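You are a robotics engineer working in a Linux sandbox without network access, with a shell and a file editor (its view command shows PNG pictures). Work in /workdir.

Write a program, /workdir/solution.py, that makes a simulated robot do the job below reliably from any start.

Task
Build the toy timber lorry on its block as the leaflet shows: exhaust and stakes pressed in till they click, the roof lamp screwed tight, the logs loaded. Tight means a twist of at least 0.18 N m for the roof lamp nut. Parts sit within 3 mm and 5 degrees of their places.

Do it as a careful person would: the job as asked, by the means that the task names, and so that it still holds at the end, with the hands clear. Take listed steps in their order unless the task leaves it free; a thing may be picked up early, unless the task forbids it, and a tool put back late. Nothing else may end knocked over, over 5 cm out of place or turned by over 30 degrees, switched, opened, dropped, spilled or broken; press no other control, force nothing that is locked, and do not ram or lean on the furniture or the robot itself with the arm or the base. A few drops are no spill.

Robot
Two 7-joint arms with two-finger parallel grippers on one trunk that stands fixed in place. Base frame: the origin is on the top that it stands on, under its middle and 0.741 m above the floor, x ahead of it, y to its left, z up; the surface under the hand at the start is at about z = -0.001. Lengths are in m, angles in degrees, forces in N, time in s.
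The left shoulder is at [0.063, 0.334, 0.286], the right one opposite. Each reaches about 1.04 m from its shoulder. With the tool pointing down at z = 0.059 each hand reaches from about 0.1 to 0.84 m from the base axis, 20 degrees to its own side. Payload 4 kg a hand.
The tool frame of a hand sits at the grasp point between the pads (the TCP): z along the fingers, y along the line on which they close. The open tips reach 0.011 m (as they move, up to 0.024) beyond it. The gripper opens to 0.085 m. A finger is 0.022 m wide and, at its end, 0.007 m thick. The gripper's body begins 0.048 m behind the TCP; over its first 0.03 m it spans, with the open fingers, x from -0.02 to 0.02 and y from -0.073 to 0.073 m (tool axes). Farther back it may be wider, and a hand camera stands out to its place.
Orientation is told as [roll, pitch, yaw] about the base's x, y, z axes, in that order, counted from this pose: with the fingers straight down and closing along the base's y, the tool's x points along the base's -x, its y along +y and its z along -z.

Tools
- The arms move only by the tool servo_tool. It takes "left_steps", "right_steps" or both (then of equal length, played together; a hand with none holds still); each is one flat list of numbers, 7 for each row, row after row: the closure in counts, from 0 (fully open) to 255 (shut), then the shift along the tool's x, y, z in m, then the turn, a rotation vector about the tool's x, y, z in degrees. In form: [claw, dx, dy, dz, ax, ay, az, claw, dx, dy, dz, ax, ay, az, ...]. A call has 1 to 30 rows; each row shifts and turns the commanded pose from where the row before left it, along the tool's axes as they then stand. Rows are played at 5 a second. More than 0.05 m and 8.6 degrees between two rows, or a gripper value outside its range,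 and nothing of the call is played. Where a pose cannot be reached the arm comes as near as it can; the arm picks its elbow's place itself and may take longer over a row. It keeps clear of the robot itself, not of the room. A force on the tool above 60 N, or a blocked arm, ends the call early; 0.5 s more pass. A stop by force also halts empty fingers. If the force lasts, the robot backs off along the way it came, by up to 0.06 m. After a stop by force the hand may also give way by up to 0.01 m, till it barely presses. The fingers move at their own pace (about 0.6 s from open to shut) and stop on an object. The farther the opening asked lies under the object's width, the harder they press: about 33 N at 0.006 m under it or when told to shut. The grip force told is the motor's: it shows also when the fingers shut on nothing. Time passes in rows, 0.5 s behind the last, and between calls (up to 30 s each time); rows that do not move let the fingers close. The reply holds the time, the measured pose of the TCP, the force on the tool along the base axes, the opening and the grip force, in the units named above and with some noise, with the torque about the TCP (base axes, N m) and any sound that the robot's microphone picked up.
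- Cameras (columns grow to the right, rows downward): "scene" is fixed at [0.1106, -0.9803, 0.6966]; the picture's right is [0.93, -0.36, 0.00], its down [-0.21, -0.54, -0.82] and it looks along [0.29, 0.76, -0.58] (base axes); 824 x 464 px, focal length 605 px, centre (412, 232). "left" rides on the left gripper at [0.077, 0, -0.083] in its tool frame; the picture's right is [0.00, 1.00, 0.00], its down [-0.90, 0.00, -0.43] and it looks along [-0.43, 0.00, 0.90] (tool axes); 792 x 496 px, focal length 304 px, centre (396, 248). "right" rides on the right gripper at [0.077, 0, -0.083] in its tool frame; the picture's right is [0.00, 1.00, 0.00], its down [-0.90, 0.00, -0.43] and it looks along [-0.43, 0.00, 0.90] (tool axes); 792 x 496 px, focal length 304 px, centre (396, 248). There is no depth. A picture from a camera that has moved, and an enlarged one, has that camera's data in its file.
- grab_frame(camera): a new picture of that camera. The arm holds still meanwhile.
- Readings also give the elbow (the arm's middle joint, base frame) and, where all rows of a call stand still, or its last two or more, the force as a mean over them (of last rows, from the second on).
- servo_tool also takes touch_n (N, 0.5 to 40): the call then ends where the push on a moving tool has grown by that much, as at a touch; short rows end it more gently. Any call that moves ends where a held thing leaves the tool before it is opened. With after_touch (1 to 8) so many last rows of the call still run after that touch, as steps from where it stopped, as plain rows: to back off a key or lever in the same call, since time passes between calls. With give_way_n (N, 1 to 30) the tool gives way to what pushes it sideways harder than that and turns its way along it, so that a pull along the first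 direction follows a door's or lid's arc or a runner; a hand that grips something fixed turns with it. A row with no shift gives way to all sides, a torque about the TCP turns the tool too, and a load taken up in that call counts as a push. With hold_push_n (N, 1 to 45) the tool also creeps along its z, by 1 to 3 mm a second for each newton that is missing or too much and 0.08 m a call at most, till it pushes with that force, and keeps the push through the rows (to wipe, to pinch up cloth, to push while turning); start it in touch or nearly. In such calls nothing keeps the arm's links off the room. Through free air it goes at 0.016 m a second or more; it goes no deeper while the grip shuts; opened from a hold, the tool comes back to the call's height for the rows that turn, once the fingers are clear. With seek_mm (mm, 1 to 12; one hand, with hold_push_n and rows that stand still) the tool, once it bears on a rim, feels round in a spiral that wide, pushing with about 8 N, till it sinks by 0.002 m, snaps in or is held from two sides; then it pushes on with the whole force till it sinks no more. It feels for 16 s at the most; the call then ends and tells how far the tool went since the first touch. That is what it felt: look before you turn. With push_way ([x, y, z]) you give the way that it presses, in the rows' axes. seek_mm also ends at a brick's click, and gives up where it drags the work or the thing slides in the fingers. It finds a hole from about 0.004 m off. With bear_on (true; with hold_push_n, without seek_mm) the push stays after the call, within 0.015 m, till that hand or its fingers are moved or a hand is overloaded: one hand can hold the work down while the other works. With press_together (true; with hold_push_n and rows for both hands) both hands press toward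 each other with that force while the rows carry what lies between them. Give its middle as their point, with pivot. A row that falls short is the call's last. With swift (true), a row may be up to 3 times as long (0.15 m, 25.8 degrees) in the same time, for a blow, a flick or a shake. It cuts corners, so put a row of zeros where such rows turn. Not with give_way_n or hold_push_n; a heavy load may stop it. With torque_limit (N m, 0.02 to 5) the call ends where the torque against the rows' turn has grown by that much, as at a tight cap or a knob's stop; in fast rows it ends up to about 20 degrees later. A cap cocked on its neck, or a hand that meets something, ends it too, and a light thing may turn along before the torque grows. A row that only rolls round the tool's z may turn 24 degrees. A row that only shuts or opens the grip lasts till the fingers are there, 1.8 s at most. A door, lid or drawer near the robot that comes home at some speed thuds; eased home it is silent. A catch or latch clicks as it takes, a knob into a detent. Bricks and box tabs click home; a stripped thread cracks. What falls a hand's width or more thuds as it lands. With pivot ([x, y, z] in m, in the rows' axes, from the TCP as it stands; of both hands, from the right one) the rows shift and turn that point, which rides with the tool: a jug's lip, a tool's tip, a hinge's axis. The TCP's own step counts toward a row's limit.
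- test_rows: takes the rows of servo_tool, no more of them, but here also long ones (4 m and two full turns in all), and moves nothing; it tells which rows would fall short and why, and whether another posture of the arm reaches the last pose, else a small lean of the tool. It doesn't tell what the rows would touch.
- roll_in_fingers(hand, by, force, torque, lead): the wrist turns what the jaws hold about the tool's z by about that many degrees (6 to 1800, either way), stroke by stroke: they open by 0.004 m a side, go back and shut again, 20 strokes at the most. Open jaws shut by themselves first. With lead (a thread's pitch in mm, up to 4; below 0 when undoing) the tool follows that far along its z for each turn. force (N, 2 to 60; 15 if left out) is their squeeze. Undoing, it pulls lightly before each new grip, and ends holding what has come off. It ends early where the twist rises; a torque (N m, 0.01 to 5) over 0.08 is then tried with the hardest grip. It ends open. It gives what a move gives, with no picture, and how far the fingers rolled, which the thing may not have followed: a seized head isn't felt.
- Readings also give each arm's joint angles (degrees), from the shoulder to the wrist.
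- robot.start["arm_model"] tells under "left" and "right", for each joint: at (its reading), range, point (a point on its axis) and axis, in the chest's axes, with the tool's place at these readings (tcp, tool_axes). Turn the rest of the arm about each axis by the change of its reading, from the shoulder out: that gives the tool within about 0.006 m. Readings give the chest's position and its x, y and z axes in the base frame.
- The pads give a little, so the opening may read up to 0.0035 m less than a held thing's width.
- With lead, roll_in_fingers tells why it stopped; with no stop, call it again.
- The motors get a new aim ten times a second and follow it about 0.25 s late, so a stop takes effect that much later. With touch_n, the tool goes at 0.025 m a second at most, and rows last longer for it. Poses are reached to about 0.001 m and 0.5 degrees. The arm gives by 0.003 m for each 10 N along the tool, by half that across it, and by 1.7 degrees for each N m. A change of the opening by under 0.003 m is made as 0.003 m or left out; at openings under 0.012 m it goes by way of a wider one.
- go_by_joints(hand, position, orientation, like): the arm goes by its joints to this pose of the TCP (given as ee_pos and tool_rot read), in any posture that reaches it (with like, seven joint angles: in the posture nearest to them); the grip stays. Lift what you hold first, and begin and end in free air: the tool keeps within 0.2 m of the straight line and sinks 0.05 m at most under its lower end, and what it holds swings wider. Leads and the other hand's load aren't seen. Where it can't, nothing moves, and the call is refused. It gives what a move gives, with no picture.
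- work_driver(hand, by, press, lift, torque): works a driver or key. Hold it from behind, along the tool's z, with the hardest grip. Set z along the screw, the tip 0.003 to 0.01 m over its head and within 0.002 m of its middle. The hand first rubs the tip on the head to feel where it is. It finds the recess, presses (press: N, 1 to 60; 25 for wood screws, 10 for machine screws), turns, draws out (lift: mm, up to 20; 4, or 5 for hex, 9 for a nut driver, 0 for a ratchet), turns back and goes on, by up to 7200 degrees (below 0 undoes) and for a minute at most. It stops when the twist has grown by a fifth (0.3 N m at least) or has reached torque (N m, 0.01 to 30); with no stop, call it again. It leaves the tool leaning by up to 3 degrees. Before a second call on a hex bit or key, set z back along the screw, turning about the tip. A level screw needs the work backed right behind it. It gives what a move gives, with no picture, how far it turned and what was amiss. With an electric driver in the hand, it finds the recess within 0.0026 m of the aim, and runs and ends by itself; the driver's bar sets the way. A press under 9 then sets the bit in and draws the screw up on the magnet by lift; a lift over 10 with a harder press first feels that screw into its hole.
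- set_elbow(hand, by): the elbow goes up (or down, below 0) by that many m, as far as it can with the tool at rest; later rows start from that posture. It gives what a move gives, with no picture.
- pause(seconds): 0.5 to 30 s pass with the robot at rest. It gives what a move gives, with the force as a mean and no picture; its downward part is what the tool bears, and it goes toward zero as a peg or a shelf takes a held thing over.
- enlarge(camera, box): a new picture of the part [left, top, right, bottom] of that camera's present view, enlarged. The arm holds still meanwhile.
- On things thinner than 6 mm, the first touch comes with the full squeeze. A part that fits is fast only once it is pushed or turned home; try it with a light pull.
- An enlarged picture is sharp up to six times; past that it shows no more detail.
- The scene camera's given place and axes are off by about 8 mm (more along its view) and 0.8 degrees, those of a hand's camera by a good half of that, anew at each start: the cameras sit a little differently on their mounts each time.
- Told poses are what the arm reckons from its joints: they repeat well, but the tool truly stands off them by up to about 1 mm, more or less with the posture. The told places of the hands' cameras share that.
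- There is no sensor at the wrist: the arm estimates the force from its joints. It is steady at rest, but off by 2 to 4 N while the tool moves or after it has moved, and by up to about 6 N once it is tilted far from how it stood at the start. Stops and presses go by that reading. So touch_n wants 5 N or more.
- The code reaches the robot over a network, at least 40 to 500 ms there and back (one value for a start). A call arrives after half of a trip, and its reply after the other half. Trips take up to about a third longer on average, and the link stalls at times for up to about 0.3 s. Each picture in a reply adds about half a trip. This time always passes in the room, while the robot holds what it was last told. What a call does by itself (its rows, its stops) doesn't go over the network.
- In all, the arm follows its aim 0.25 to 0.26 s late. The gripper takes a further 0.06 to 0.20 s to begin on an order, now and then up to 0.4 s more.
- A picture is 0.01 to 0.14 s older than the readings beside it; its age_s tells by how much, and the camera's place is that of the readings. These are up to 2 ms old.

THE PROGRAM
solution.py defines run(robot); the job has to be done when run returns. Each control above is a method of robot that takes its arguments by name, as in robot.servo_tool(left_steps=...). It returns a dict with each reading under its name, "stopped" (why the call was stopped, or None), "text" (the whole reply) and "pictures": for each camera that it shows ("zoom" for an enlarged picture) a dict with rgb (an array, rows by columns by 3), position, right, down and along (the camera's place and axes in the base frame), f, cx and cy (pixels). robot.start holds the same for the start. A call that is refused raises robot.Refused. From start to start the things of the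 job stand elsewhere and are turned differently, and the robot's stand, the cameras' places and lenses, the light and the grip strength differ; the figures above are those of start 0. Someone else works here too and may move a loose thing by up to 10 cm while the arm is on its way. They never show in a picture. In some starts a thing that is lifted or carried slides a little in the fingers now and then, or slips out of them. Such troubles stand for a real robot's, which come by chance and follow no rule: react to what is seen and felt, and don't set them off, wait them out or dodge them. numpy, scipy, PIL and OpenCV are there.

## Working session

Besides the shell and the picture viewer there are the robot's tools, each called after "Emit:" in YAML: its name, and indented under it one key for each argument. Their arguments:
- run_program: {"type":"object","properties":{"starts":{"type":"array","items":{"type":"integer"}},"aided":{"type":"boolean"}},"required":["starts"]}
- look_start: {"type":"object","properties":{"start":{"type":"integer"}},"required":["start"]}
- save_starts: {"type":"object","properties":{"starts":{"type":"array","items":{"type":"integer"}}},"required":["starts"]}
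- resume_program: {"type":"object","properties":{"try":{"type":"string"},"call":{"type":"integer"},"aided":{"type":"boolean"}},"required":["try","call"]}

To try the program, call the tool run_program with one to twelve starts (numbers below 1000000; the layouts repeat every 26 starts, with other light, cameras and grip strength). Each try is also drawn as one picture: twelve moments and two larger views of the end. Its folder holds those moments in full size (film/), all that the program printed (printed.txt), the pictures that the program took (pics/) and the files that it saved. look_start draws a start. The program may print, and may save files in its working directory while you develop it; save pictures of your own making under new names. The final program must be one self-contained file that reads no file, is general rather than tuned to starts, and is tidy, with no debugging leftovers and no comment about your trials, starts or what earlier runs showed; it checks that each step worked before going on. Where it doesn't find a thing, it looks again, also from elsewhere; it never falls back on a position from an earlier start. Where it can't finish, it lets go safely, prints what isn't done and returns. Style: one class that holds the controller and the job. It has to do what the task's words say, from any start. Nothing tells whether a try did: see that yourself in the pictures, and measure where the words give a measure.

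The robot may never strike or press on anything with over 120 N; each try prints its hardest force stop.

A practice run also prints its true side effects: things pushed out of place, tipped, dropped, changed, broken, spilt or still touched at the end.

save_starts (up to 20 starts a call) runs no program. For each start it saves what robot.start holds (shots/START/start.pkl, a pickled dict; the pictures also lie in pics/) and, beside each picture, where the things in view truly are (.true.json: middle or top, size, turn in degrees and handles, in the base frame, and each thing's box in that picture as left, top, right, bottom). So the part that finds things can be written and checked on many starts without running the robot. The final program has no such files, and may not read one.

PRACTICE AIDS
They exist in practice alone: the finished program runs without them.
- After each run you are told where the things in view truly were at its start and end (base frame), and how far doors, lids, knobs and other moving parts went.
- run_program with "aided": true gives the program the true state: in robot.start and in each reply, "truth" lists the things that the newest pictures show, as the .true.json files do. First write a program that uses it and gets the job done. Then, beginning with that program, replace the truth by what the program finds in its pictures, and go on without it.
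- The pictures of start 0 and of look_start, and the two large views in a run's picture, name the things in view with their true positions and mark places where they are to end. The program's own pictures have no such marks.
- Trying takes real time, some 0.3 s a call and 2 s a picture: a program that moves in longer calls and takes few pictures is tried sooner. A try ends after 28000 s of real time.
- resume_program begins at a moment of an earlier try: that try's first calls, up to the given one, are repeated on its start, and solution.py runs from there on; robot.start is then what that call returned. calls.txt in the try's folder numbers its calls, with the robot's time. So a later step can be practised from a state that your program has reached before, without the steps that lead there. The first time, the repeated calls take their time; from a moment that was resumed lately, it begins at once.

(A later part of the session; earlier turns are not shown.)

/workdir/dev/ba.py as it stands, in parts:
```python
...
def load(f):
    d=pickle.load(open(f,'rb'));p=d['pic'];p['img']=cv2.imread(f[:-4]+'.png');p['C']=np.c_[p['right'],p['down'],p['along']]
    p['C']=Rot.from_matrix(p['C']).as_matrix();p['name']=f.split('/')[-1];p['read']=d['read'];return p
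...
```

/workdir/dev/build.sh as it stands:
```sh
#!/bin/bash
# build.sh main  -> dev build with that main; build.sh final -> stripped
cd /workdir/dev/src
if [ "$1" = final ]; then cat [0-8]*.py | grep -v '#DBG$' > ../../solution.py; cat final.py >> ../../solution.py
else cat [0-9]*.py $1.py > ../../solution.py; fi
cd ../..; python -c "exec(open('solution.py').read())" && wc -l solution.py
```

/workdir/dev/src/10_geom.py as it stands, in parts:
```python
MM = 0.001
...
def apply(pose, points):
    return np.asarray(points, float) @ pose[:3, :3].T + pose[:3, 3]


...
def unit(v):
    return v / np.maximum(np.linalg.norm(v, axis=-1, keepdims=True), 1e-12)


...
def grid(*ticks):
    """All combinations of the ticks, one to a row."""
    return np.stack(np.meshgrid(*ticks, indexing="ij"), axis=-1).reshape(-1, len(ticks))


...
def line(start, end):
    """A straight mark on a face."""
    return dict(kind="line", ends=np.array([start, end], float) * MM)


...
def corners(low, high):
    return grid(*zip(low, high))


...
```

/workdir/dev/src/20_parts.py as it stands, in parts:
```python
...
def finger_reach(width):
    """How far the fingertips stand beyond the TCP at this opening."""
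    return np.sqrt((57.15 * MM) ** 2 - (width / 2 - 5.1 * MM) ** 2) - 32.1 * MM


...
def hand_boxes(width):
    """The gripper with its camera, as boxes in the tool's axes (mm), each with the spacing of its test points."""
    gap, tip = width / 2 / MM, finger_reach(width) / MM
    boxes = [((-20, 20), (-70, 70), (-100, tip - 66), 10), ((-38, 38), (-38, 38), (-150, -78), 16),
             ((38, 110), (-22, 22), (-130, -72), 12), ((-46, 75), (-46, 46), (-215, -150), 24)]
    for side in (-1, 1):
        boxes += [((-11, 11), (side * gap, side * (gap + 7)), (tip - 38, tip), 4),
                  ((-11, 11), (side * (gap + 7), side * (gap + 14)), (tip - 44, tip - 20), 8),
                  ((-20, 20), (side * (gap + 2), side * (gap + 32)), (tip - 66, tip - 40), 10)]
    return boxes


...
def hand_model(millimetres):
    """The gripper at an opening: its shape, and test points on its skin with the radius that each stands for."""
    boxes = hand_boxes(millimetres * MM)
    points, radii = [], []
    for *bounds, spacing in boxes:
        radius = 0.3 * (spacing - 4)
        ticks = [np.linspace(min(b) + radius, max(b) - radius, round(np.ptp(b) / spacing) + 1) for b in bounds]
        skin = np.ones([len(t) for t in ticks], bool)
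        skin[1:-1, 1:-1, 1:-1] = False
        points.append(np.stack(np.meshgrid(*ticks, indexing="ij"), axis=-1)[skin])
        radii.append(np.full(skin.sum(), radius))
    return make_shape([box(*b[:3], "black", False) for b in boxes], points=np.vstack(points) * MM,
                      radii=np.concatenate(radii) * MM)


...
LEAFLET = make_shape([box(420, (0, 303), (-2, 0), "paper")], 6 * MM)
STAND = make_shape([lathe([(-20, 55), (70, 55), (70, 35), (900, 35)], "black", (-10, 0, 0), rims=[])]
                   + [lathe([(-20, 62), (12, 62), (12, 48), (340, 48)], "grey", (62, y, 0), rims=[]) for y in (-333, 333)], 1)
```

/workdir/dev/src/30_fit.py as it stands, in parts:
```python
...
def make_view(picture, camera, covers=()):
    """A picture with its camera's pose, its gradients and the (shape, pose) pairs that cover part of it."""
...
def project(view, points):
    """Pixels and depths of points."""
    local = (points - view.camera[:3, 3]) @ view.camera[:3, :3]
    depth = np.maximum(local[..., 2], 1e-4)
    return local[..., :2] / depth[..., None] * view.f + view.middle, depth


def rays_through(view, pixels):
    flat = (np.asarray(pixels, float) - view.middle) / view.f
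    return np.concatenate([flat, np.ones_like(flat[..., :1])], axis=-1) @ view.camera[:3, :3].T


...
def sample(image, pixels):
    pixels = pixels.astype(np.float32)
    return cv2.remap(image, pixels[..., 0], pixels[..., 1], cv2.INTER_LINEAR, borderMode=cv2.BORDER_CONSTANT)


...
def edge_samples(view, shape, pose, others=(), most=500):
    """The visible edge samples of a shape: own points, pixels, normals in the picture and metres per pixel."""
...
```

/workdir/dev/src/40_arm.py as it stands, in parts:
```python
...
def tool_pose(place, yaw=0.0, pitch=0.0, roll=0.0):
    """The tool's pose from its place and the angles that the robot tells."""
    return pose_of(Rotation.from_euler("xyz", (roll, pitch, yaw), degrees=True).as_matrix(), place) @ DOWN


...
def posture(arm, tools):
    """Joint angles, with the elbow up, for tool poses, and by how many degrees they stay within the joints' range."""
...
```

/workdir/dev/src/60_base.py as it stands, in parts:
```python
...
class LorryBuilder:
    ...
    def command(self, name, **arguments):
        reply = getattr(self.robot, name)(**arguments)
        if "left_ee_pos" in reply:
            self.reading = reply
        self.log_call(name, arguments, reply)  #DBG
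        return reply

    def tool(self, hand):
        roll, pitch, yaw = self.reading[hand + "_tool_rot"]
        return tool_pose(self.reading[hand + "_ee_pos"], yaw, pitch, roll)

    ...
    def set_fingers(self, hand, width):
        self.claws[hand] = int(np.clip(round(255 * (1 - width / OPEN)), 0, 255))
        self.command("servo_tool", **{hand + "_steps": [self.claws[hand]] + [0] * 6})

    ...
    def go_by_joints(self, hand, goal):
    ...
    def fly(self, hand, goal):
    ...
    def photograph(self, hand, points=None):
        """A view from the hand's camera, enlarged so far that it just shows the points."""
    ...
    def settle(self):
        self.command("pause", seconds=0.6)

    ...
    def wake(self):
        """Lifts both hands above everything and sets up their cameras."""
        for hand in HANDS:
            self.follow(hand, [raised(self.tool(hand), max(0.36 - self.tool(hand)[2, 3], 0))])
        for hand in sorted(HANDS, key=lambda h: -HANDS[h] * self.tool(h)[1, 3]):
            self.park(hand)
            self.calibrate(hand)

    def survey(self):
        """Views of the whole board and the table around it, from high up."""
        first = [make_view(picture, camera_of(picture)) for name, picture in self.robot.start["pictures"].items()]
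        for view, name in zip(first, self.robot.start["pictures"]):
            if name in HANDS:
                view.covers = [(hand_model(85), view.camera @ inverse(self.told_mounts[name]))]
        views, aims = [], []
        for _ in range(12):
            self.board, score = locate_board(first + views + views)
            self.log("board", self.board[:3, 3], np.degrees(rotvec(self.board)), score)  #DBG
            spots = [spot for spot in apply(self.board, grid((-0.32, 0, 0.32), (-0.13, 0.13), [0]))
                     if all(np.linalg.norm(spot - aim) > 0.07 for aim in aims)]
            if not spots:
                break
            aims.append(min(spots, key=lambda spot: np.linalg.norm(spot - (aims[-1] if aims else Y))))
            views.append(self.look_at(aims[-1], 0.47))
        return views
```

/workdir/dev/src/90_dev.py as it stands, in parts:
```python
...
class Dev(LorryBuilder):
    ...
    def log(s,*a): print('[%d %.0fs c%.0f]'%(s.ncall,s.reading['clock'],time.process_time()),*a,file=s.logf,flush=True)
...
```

View /workdir/dev/m.png

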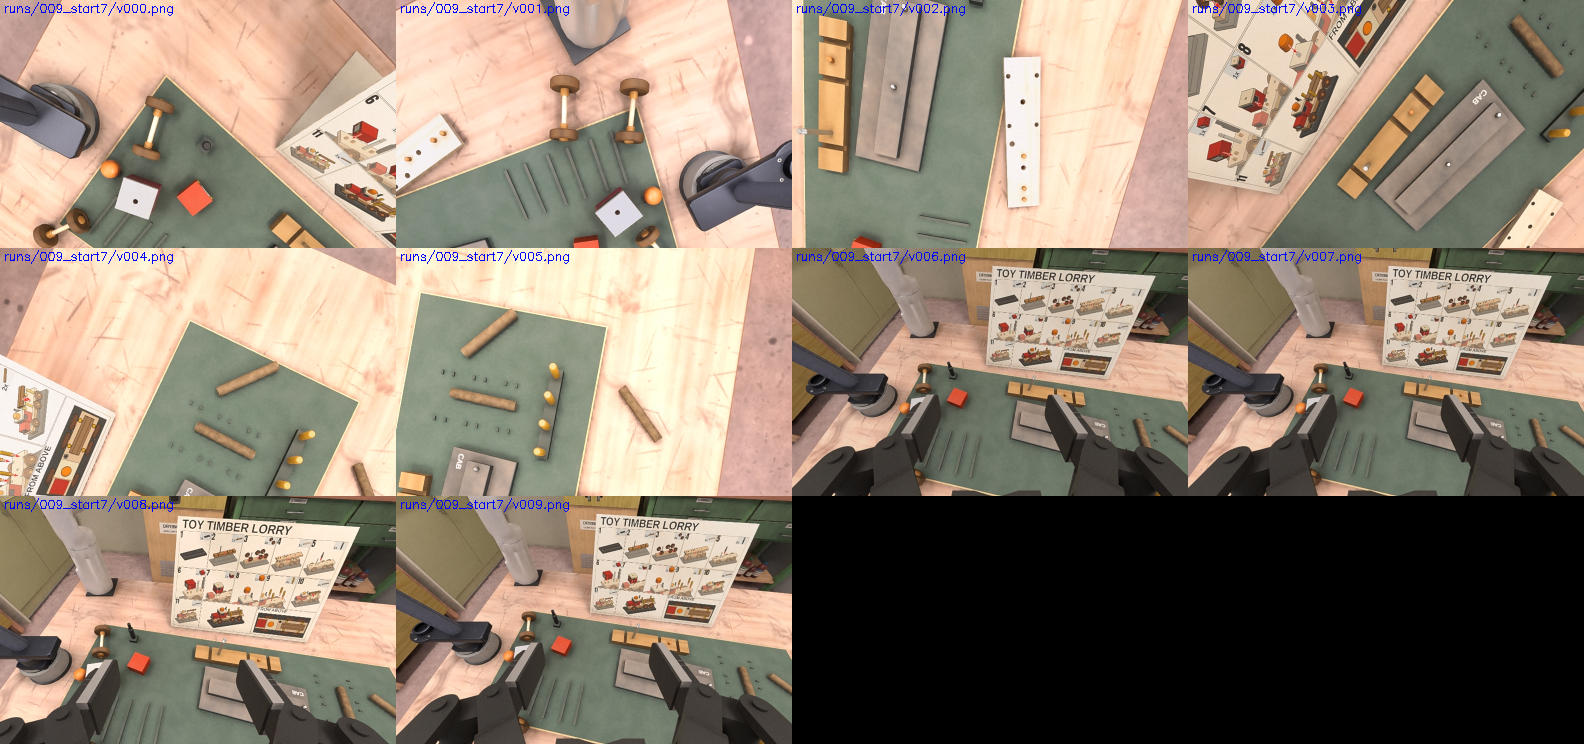

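```bash
cd /workdir; python - <<'EOF'
p='/workdir/dev/src/20_parts.py';s=open(p).read()
s=s.replace('''    boxes = [((-20, 20), (-70, 70), (-100, tip - 66), 10), ((-38, 38), (-38, 38), (-150, -78), 16),
             ((38, 110), (-22, 22), (-130, -72), 12), ((-46, 75), (-46, 46), (-215, -150), 24)]''','''    boxes = [((38, 110), (-22, 22), (-130, -72), 12), ((-46, 75), (-46, 46), (-215, -150), 24),
             ((-38, 38), (-38, 38), (-150, -78), 16), ((-20, 20), (-70, 70), (-100, tip - 66), 10)]''')
s=s.replace("for b in boxes], points","for b in boxes[3:]], points").replace("its shape, and test points","the shape that its camera sees, and test points")
open(p,'w').write(s)
EOF
cat > dev/src/rec.py <<'EOF'

def run(robot):
    b=Dev(robot);b.wake()
    for k,(w,yaw) in enumerate([(.085,90),(.03,90),(.012,90),(.012,180)]):
        b.set_fingers('left',w);b.fly('left',tool_pose((.35,.2,.34),yaw))
        T=tool_pose((0,0,0),-90,88);cam=T@b.mounts['right']
        T[:3,3]=np.array([.35,-.25,.42])-cam[:3,3]
        if k==0:
            b.log(posture(b.arms['right'],T));b.go_by_joints('right',T)
        b.settle();b.photograph('right',apply(b.tool('left'),corners([-.06,-.08,-.2],[.12,.08,.03])))
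    b.set_fingers('left',.05)
    for yaw in(270,):
        b.fly('left',tool_pose((.35,.2,.34),yaw));b.settle();b.photograph('right',apply(b.tool('left'),corners([-.06,-.08,-.35],[.12,.08,.03])))
    o=robot.test_rows(left_steps=[0,.33,-.15,0,0,0,0, 0,0,0,.3,0,0,0, 0,.0,-.04,0,0,0,0, 0,-1,0,0,0,0,0]);b.log(o.keys(),o['text'])
    o=robot.test_rows(left_steps=[0,0,0,.1,0,0,0]);b.log(o.keys(),o['text'])
    o=b.command('set_elbow',hand='left',by=.2);b.log(o['text'])
EOF
dev/build.sh rec
```

```text
865 solution.py
```

Emit:
run_program:
  starts: [0]

```text
start 0: the program ran to its end; ended at 60 s after 35 calls; force stops 0; side effects: none; picture: runs/010_start0/film.png
truly, at the start (base frame, m): building block middle [0.346, -0.104, 0.029], turned 91.0 degrees; lorry underframe middle [0.488, -0.075, 0.059], turned -82.0 degrees; lorry wheel set middle [0.607, 0.366, 0.022], turned 43.0 degrees; lorry wheel set middle [0.18, 0.099, 0.028], turned -56.0 degrees; lorry wheel set middle [0.403, 0.329, 0.028], turned -8.0 degrees; lorry deck middle [0.197, -0.305, 0.01], turned 88.0 degrees; lorry bonnet middle [0.142, 0.196, 0.013], turned -77.0 degrees; lorry cab middle [0.308, 0.321, 0.036], turned -63.0 degrees; toy log middle [0.398, -0.34, 0.017], turned -82.0 degrees; toy log middle [0.56, -0.275, 0.017], turned 78.0 degrees; toy log middle [0.407, -0.486, 0.017], turned -83.0 degrees; roof lamp nut middle [0.375, 0.144, 0.021], turned -66.0 degrees; yellow log stake middle [0.316, -0.286, 0.036], turned -82.0 degrees; yellow log stake middle [0.322, -0.329, 0.036], turned -82.0 degrees; yellow log stake middle [0.328, -0.373, 0.036], turned -82.0 degrees; yellow log stake middle [0.334, -0.416, 0.036], turned -82.0 degrees
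truly, at the end (base frame, m): building block middle [0.346, -0.104, 0.029], turned 91.0 degrees; lorry underframe middle [0.488, -0.075, 0.059], turned -82.0 degrees; lorry wheel set middle [0.607, 0.366, 0.022], turned 43.0 degrees; lorry wheel set middle [0.18, 0.099, 0.028], turned -56.0 degrees; lorry wheel set middle [0.403, 0.329, 0.028], turned -8.0 degrees; lorry deck middle [0.197, -0.305, 0.01], turned 88.0 degrees; lorry bonnet middle [0.142, 0.196, 0.013], turned -77.0 degrees; lorry cab middle [0.308, 0.321, 0.036], turned -63.0 degrees; toy log middle [0.398, -0.34, 0.017], turned -82.0 degrees; toy log middle [0.56, -0.275, 0.017], turned 78.0 degrees; toy log middle [0.407, -0.486, 0.017], turned -83.0 degrees; roof lamp nut middle [0.375, 0.144, 0.021], turned -66.0 degrees; yellow log stake middle [0.316, -0.286, 0.036], turned -82.0 degrees; yellow log stake middle [0.322, -0.329, 0.036], turned -82.0 degrees; yellow log stake middle [0.328, -0.373, 0.036], turned -82.0 degrees; yellow log stake middle [0.334, -0.416, 0.036], turned -82.0 degrees
```

```bash
cd /workdir; cat runs/010_start0/log.txt | cut -c1-900; cat > dev/lib.py <<'EOF'
import sys,pickle,glob,os,time
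exec(''.join(open(f).read() for f in sorted(glob.glob('/workdir/dev/src/[0-8]*.py'))))
np.set_printoptions(precision=2,suppress=True,linewidth=190)
def loadv(f):
    f=f[:-4] if f[-4:] in('.pkl','.png') else f
    d=pickle.load(open(f+'.pkl','rb'));p=dict(d['pic']);p['rgb']=cv2.imread(f+'.png')[:,:,::-1]
    v=make_view(p,d['camera'],[(hand_model(round(d['width']/MM)),d['tool'])]);v.raw=p['rgb'];v.d=d;v.tool=d['tool'];v.name=f;return v
def overlay(v,bodies,others=(),im=None,col=(255,255,0),r=7):
    im=np.ascontiguousarray(v.raw[:,:,::-1]).copy() if im is None else im
    for sh,T in bodies:
        own,px,n,sc=edge_samples(v,sh,T,others,3000)
        for p in px: cv2.circle(im,tuple(int(round(a*8)) for a in p),r,col,-1,cv2.LINE_AA,3)
    return im
def sheet(ims,cols,sc,out='/workdir/dev/m.png'):
    h=max(i.shape[0] for i in ims);w=max(i.shape[1] for i in ims)
    ims=[cv2.copyMakeBorder(i,0,h-i.shape[0],0,w-i.shape[1],0) for i in ims]
    ims=ims+[np.zeros_like(ims[0])]*(-len(ims)%cols)
    M=np.vstack([np.hstack(ims[i:i+cols]) for i in range(0,len(ims),cols)])
    cv2.imwrite(out,cv2.resize(M,None,fx=sc,fy=sc,interpolation=cv2.INTER_AREA))
def tri(*obs):
    A=np.zeros((3,3));b=np.zeros(3)
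    for v,px in obs:
        d=unit(rays_through(v,px));P=np.eye(3)-np.outer(d,d);A+=P;b+=P@v.camera[:3,3]
    return np.linalg.solve(A,b)
def rtool(r,h):
    a=r[h+'_tool_rot'];return tool_pose(r[h+'_ee_pos'],a[2],a[1],a[0])
def pp(T): return '%s %s'%((T[:3,3]*1e3).round(1),Rotation.from_matrix(T[:3,:3]).as_euler('xyz',degrees=True).round(1))
EOF
cat > dev/t10.py <<'EOF'
from lib import *
ims=[]
for k in(0,1,3,4):
    v=loadv('../runs/010_start0/v%03d'%k);T=rtool(v.d['read'],'left');w=v.d['read']['left_width']
    im=cv2.convertScaleAbs(np.ascontiguousarray(v.raw[:,:,::-1]),alpha=1.5)
    for *b,sp in hand_boxes(w):
        c=project(v,apply(T,grid(*b)*MM))[0]
        for i in range(8):
            for j in(1,2,4):
                if not i&j: cv2.line(im,tuple(c[i].round().astype(int)),tuple(c[i|j].round().astype(int)),(0,255,0),1)
    ims.append(im[:,150:650])
sheet(ims,4,.9)
EOF
cd dev; python t10.py
```

```text
[6 10s c1] pads right [-1.879  2.335  3.123 -0.068  0.196 -0.107] 0.9103645899454544 0.7972468385669641
[11 23s c1] pads left [ 0.585  4.552 11.149  0.073 -0.155 -0.228] 0.9712846219961768 0.9567349948293427
[13 30s c1] (array([-26.972,  31.336,  -0.   , 128.592, -63.828,  97.062, 162.05 ]), np.float64(6.949672604975319))
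[32 59s c1] dict_keys(['stopped', 'text', 'left hand would fall short', 'pictures']) left hand would fall short: row 3, 4 (row 3: joint 3, 4 at its end (1 is at the shoulder); short by 0.021 m and 0.0 degrees; no clear posture reaches the last pose from here)
[32 59s c1] dict_keys(['stopped', 'text', 'every row is in reach', 'pictures']) every row is in reach
[33 60s c1] clock: 60.0
left_ee_pos: [0.3497, 0.1997, 0.3399]
left_tool_rot: [-0.1, 0.1, -90.1]
left_contact_force: [-1.4, 0.1, 0.5]
left_ft_torque: [0.06, -0.01, 0.0]
left_width: 0.05
left_grip_force: 0.1
left_joint angles: [28.9, 1.1, 5.0, 99.4, -0.1, 79.6, -113.8]
left_elbow: [0.07, 0.3309, 0.707]
left hand out of reach, approached as far as the arm can: row 1
right_ee_pos: [0.3513, -0.1679, 0.3391]
right_tool_rot: [8.2, 88.0, -81.7]
right_contact_force: [2.5, 2.4, -1.0]
right_ft_torque: [-0.15, 0.15, 0.72]
right_width: 0.0792
right_grip_force: 0.0
right_joint angles: [-27.9, 31.4, -1.2, 128.6, -63.7, 96.5, 162.1]
right_elbow: [0.2511, -0.437, 0.6449]
chest position: [-0.0002, -0.0001, 0.2859]
chest axes: [[1.0, 0.0, 0.0], [0.0, 1.0, 0.0], [0.0, 0.0, 1.0]]
```

View /workdir/dev/m.png

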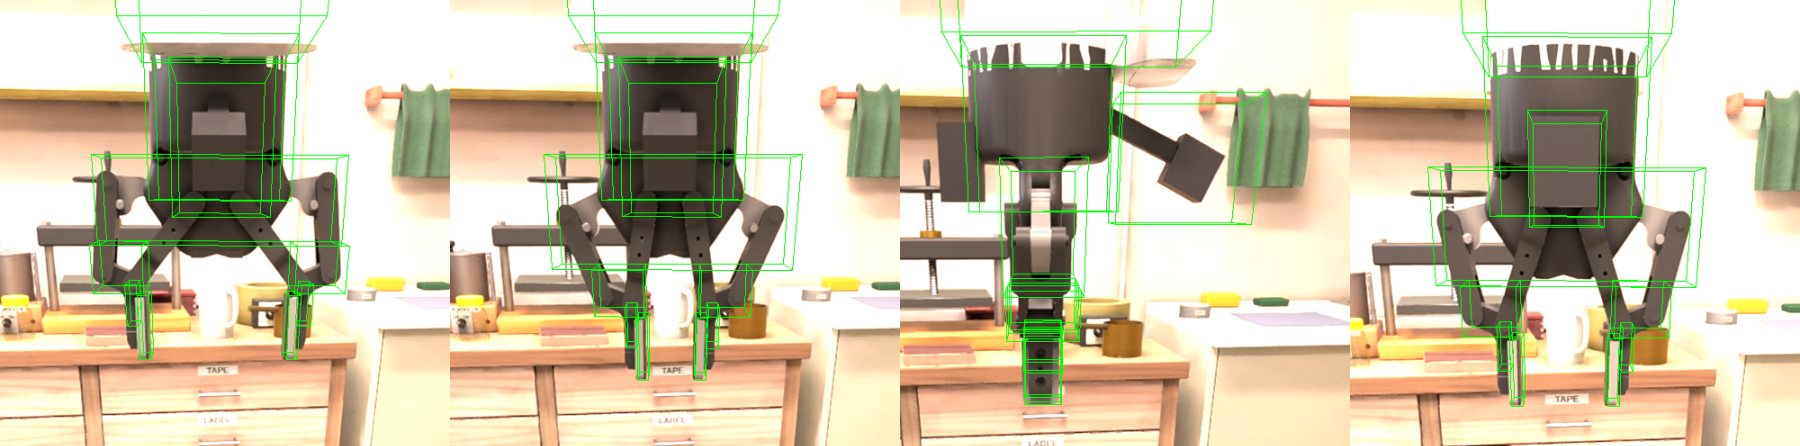

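```bash
cd /workdir/dev; cat > t10.py <<'EOF'
from lib import *
ims=[]
for k,ax,lo,hi in((4,1,-5,80),(1,1,-5,80),(3,0,-65,105)):
    v=loadv('../runs/010_start0/v%03d'%k);T=rtool(v.d['read'],'left');w=v.d['read']['left_width']
    s=6 if ax else 3.5
    a=np.arange(lo,hi,1/s);z=np.arange(-95 if ax else -180,30,1/s);P=np.zeros((len(z),len(a),3));P[...,ax]=a[None];P[...,2]=z[:,None]
    px=project(v,apply(T,P*MM))[0];im=cv2.convertScaleAbs(sample(np.ascontiguousarray(v.raw[:,:,::-1]),px),alpha=1.7)
    for t in range(-200,200,10):
        cv2.line(im,(int((t-lo)*s),0),(int((t-lo)*s),2000),(0,255,0) if t%50 else (0,0,255),1);cv2.line(im,(0,int((t-z[0])*s)),(2000,int((t-z[0])*s)),(0,255,0) if t%50 else (0,0,255),1)
    print(w,finger_reach(w));ims.append(im)
sheet(ims,3,.85)
EOF
python t10.py
```

```text
0.05 0.021473430914960075
0.0299 0.024194759969290207
0.0119 0.025043678565524634
```

View /workdir/dev/m.png

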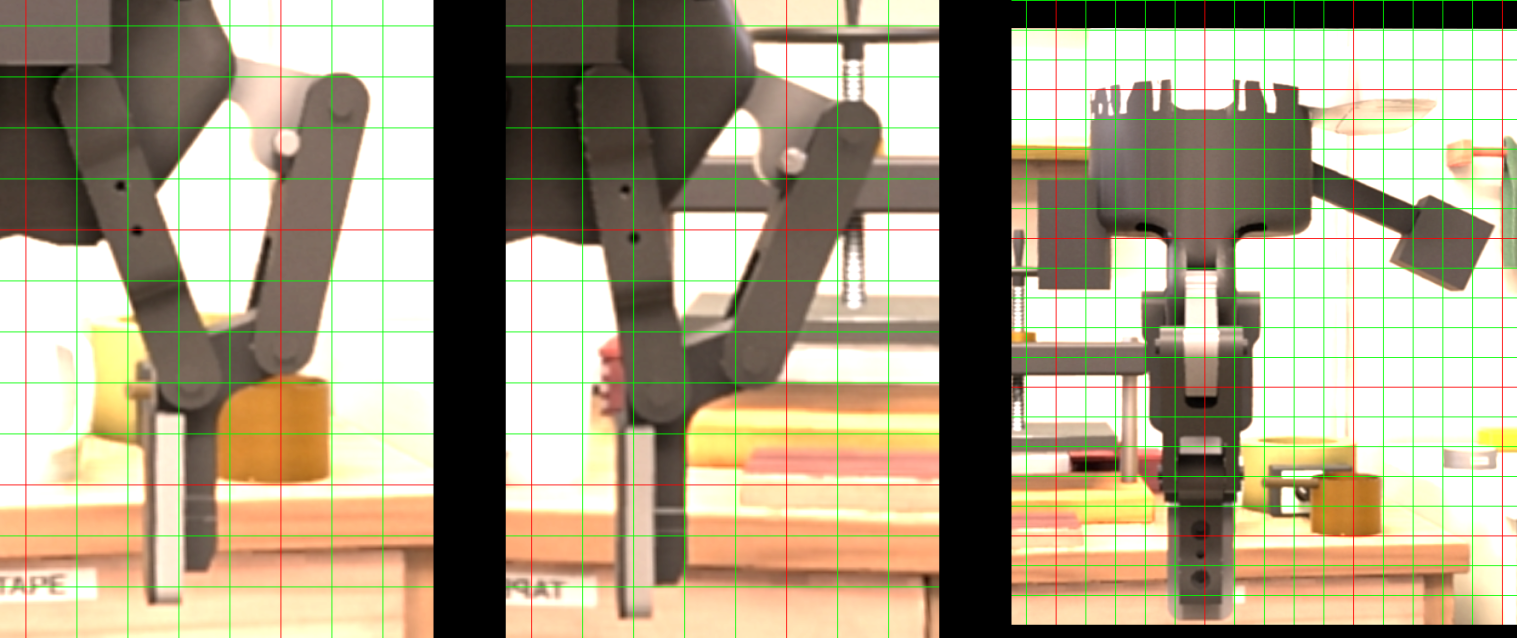

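```bash
cd /workdir; python - <<'EOF'
p='/workdir/dev/src/20_parts.py';s=open(p).read()
a=s.index("    boxes = [((38, 110)");b=s.index("    return boxes")
s=s[:a]+'''    boxes = [((38, 100), (-15, 15), (-125, -80), 12), ((-56, -30), (-17, 17), (-125, -82), 12),
             ((-46, 78), (-46, 46), (-215, -134), 24), ((-38, 38), (-40, 40), (-134, -98), 16),
             ((-20, 20), (-56 - 0.45 * gap, 56 + 0.45 * gap), (-98, -48), 10)]
    for side in (-1, 1):
        boxes += [((-11, 11), (side * gap, side * (gap + 6.6)), (tip - 38, tip), 4),
                  ((-7.5, 7.5), (side * (gap + 9), side * (gap + 13)), (tip - 38, tip - 6), 4),
                  ((-17, 17), (side * gap, side * (gap + 36)), (-56, tip - 38), 8)]
'''+s[b:]
s=s.replace("boxes[3:]","boxes[4:]")
s=s.replace("(70, 55), (70, 35)","(90, 55), (90, 35)")
open(p,'w').write(s)
p='/workdir/dev/src/60_base.py';s=open(p).read()
s=s.replace("(-0.13, 0.13)","(-0.14, 0.14)").replace("aims[-1], 0.47","aims[-1], 0.5")
open(p,'w').write(s)
EOF
cat > dev/src/rec.py <<'EOF'

def run(robot):
    b=Dev(robot);b.wake();views=b.survey()
    pickle.dump(list(b.truth.values()),open('truth.pkl','wb'))
EOF
dev/build.sh rec
```

```text
854 solution.py
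```

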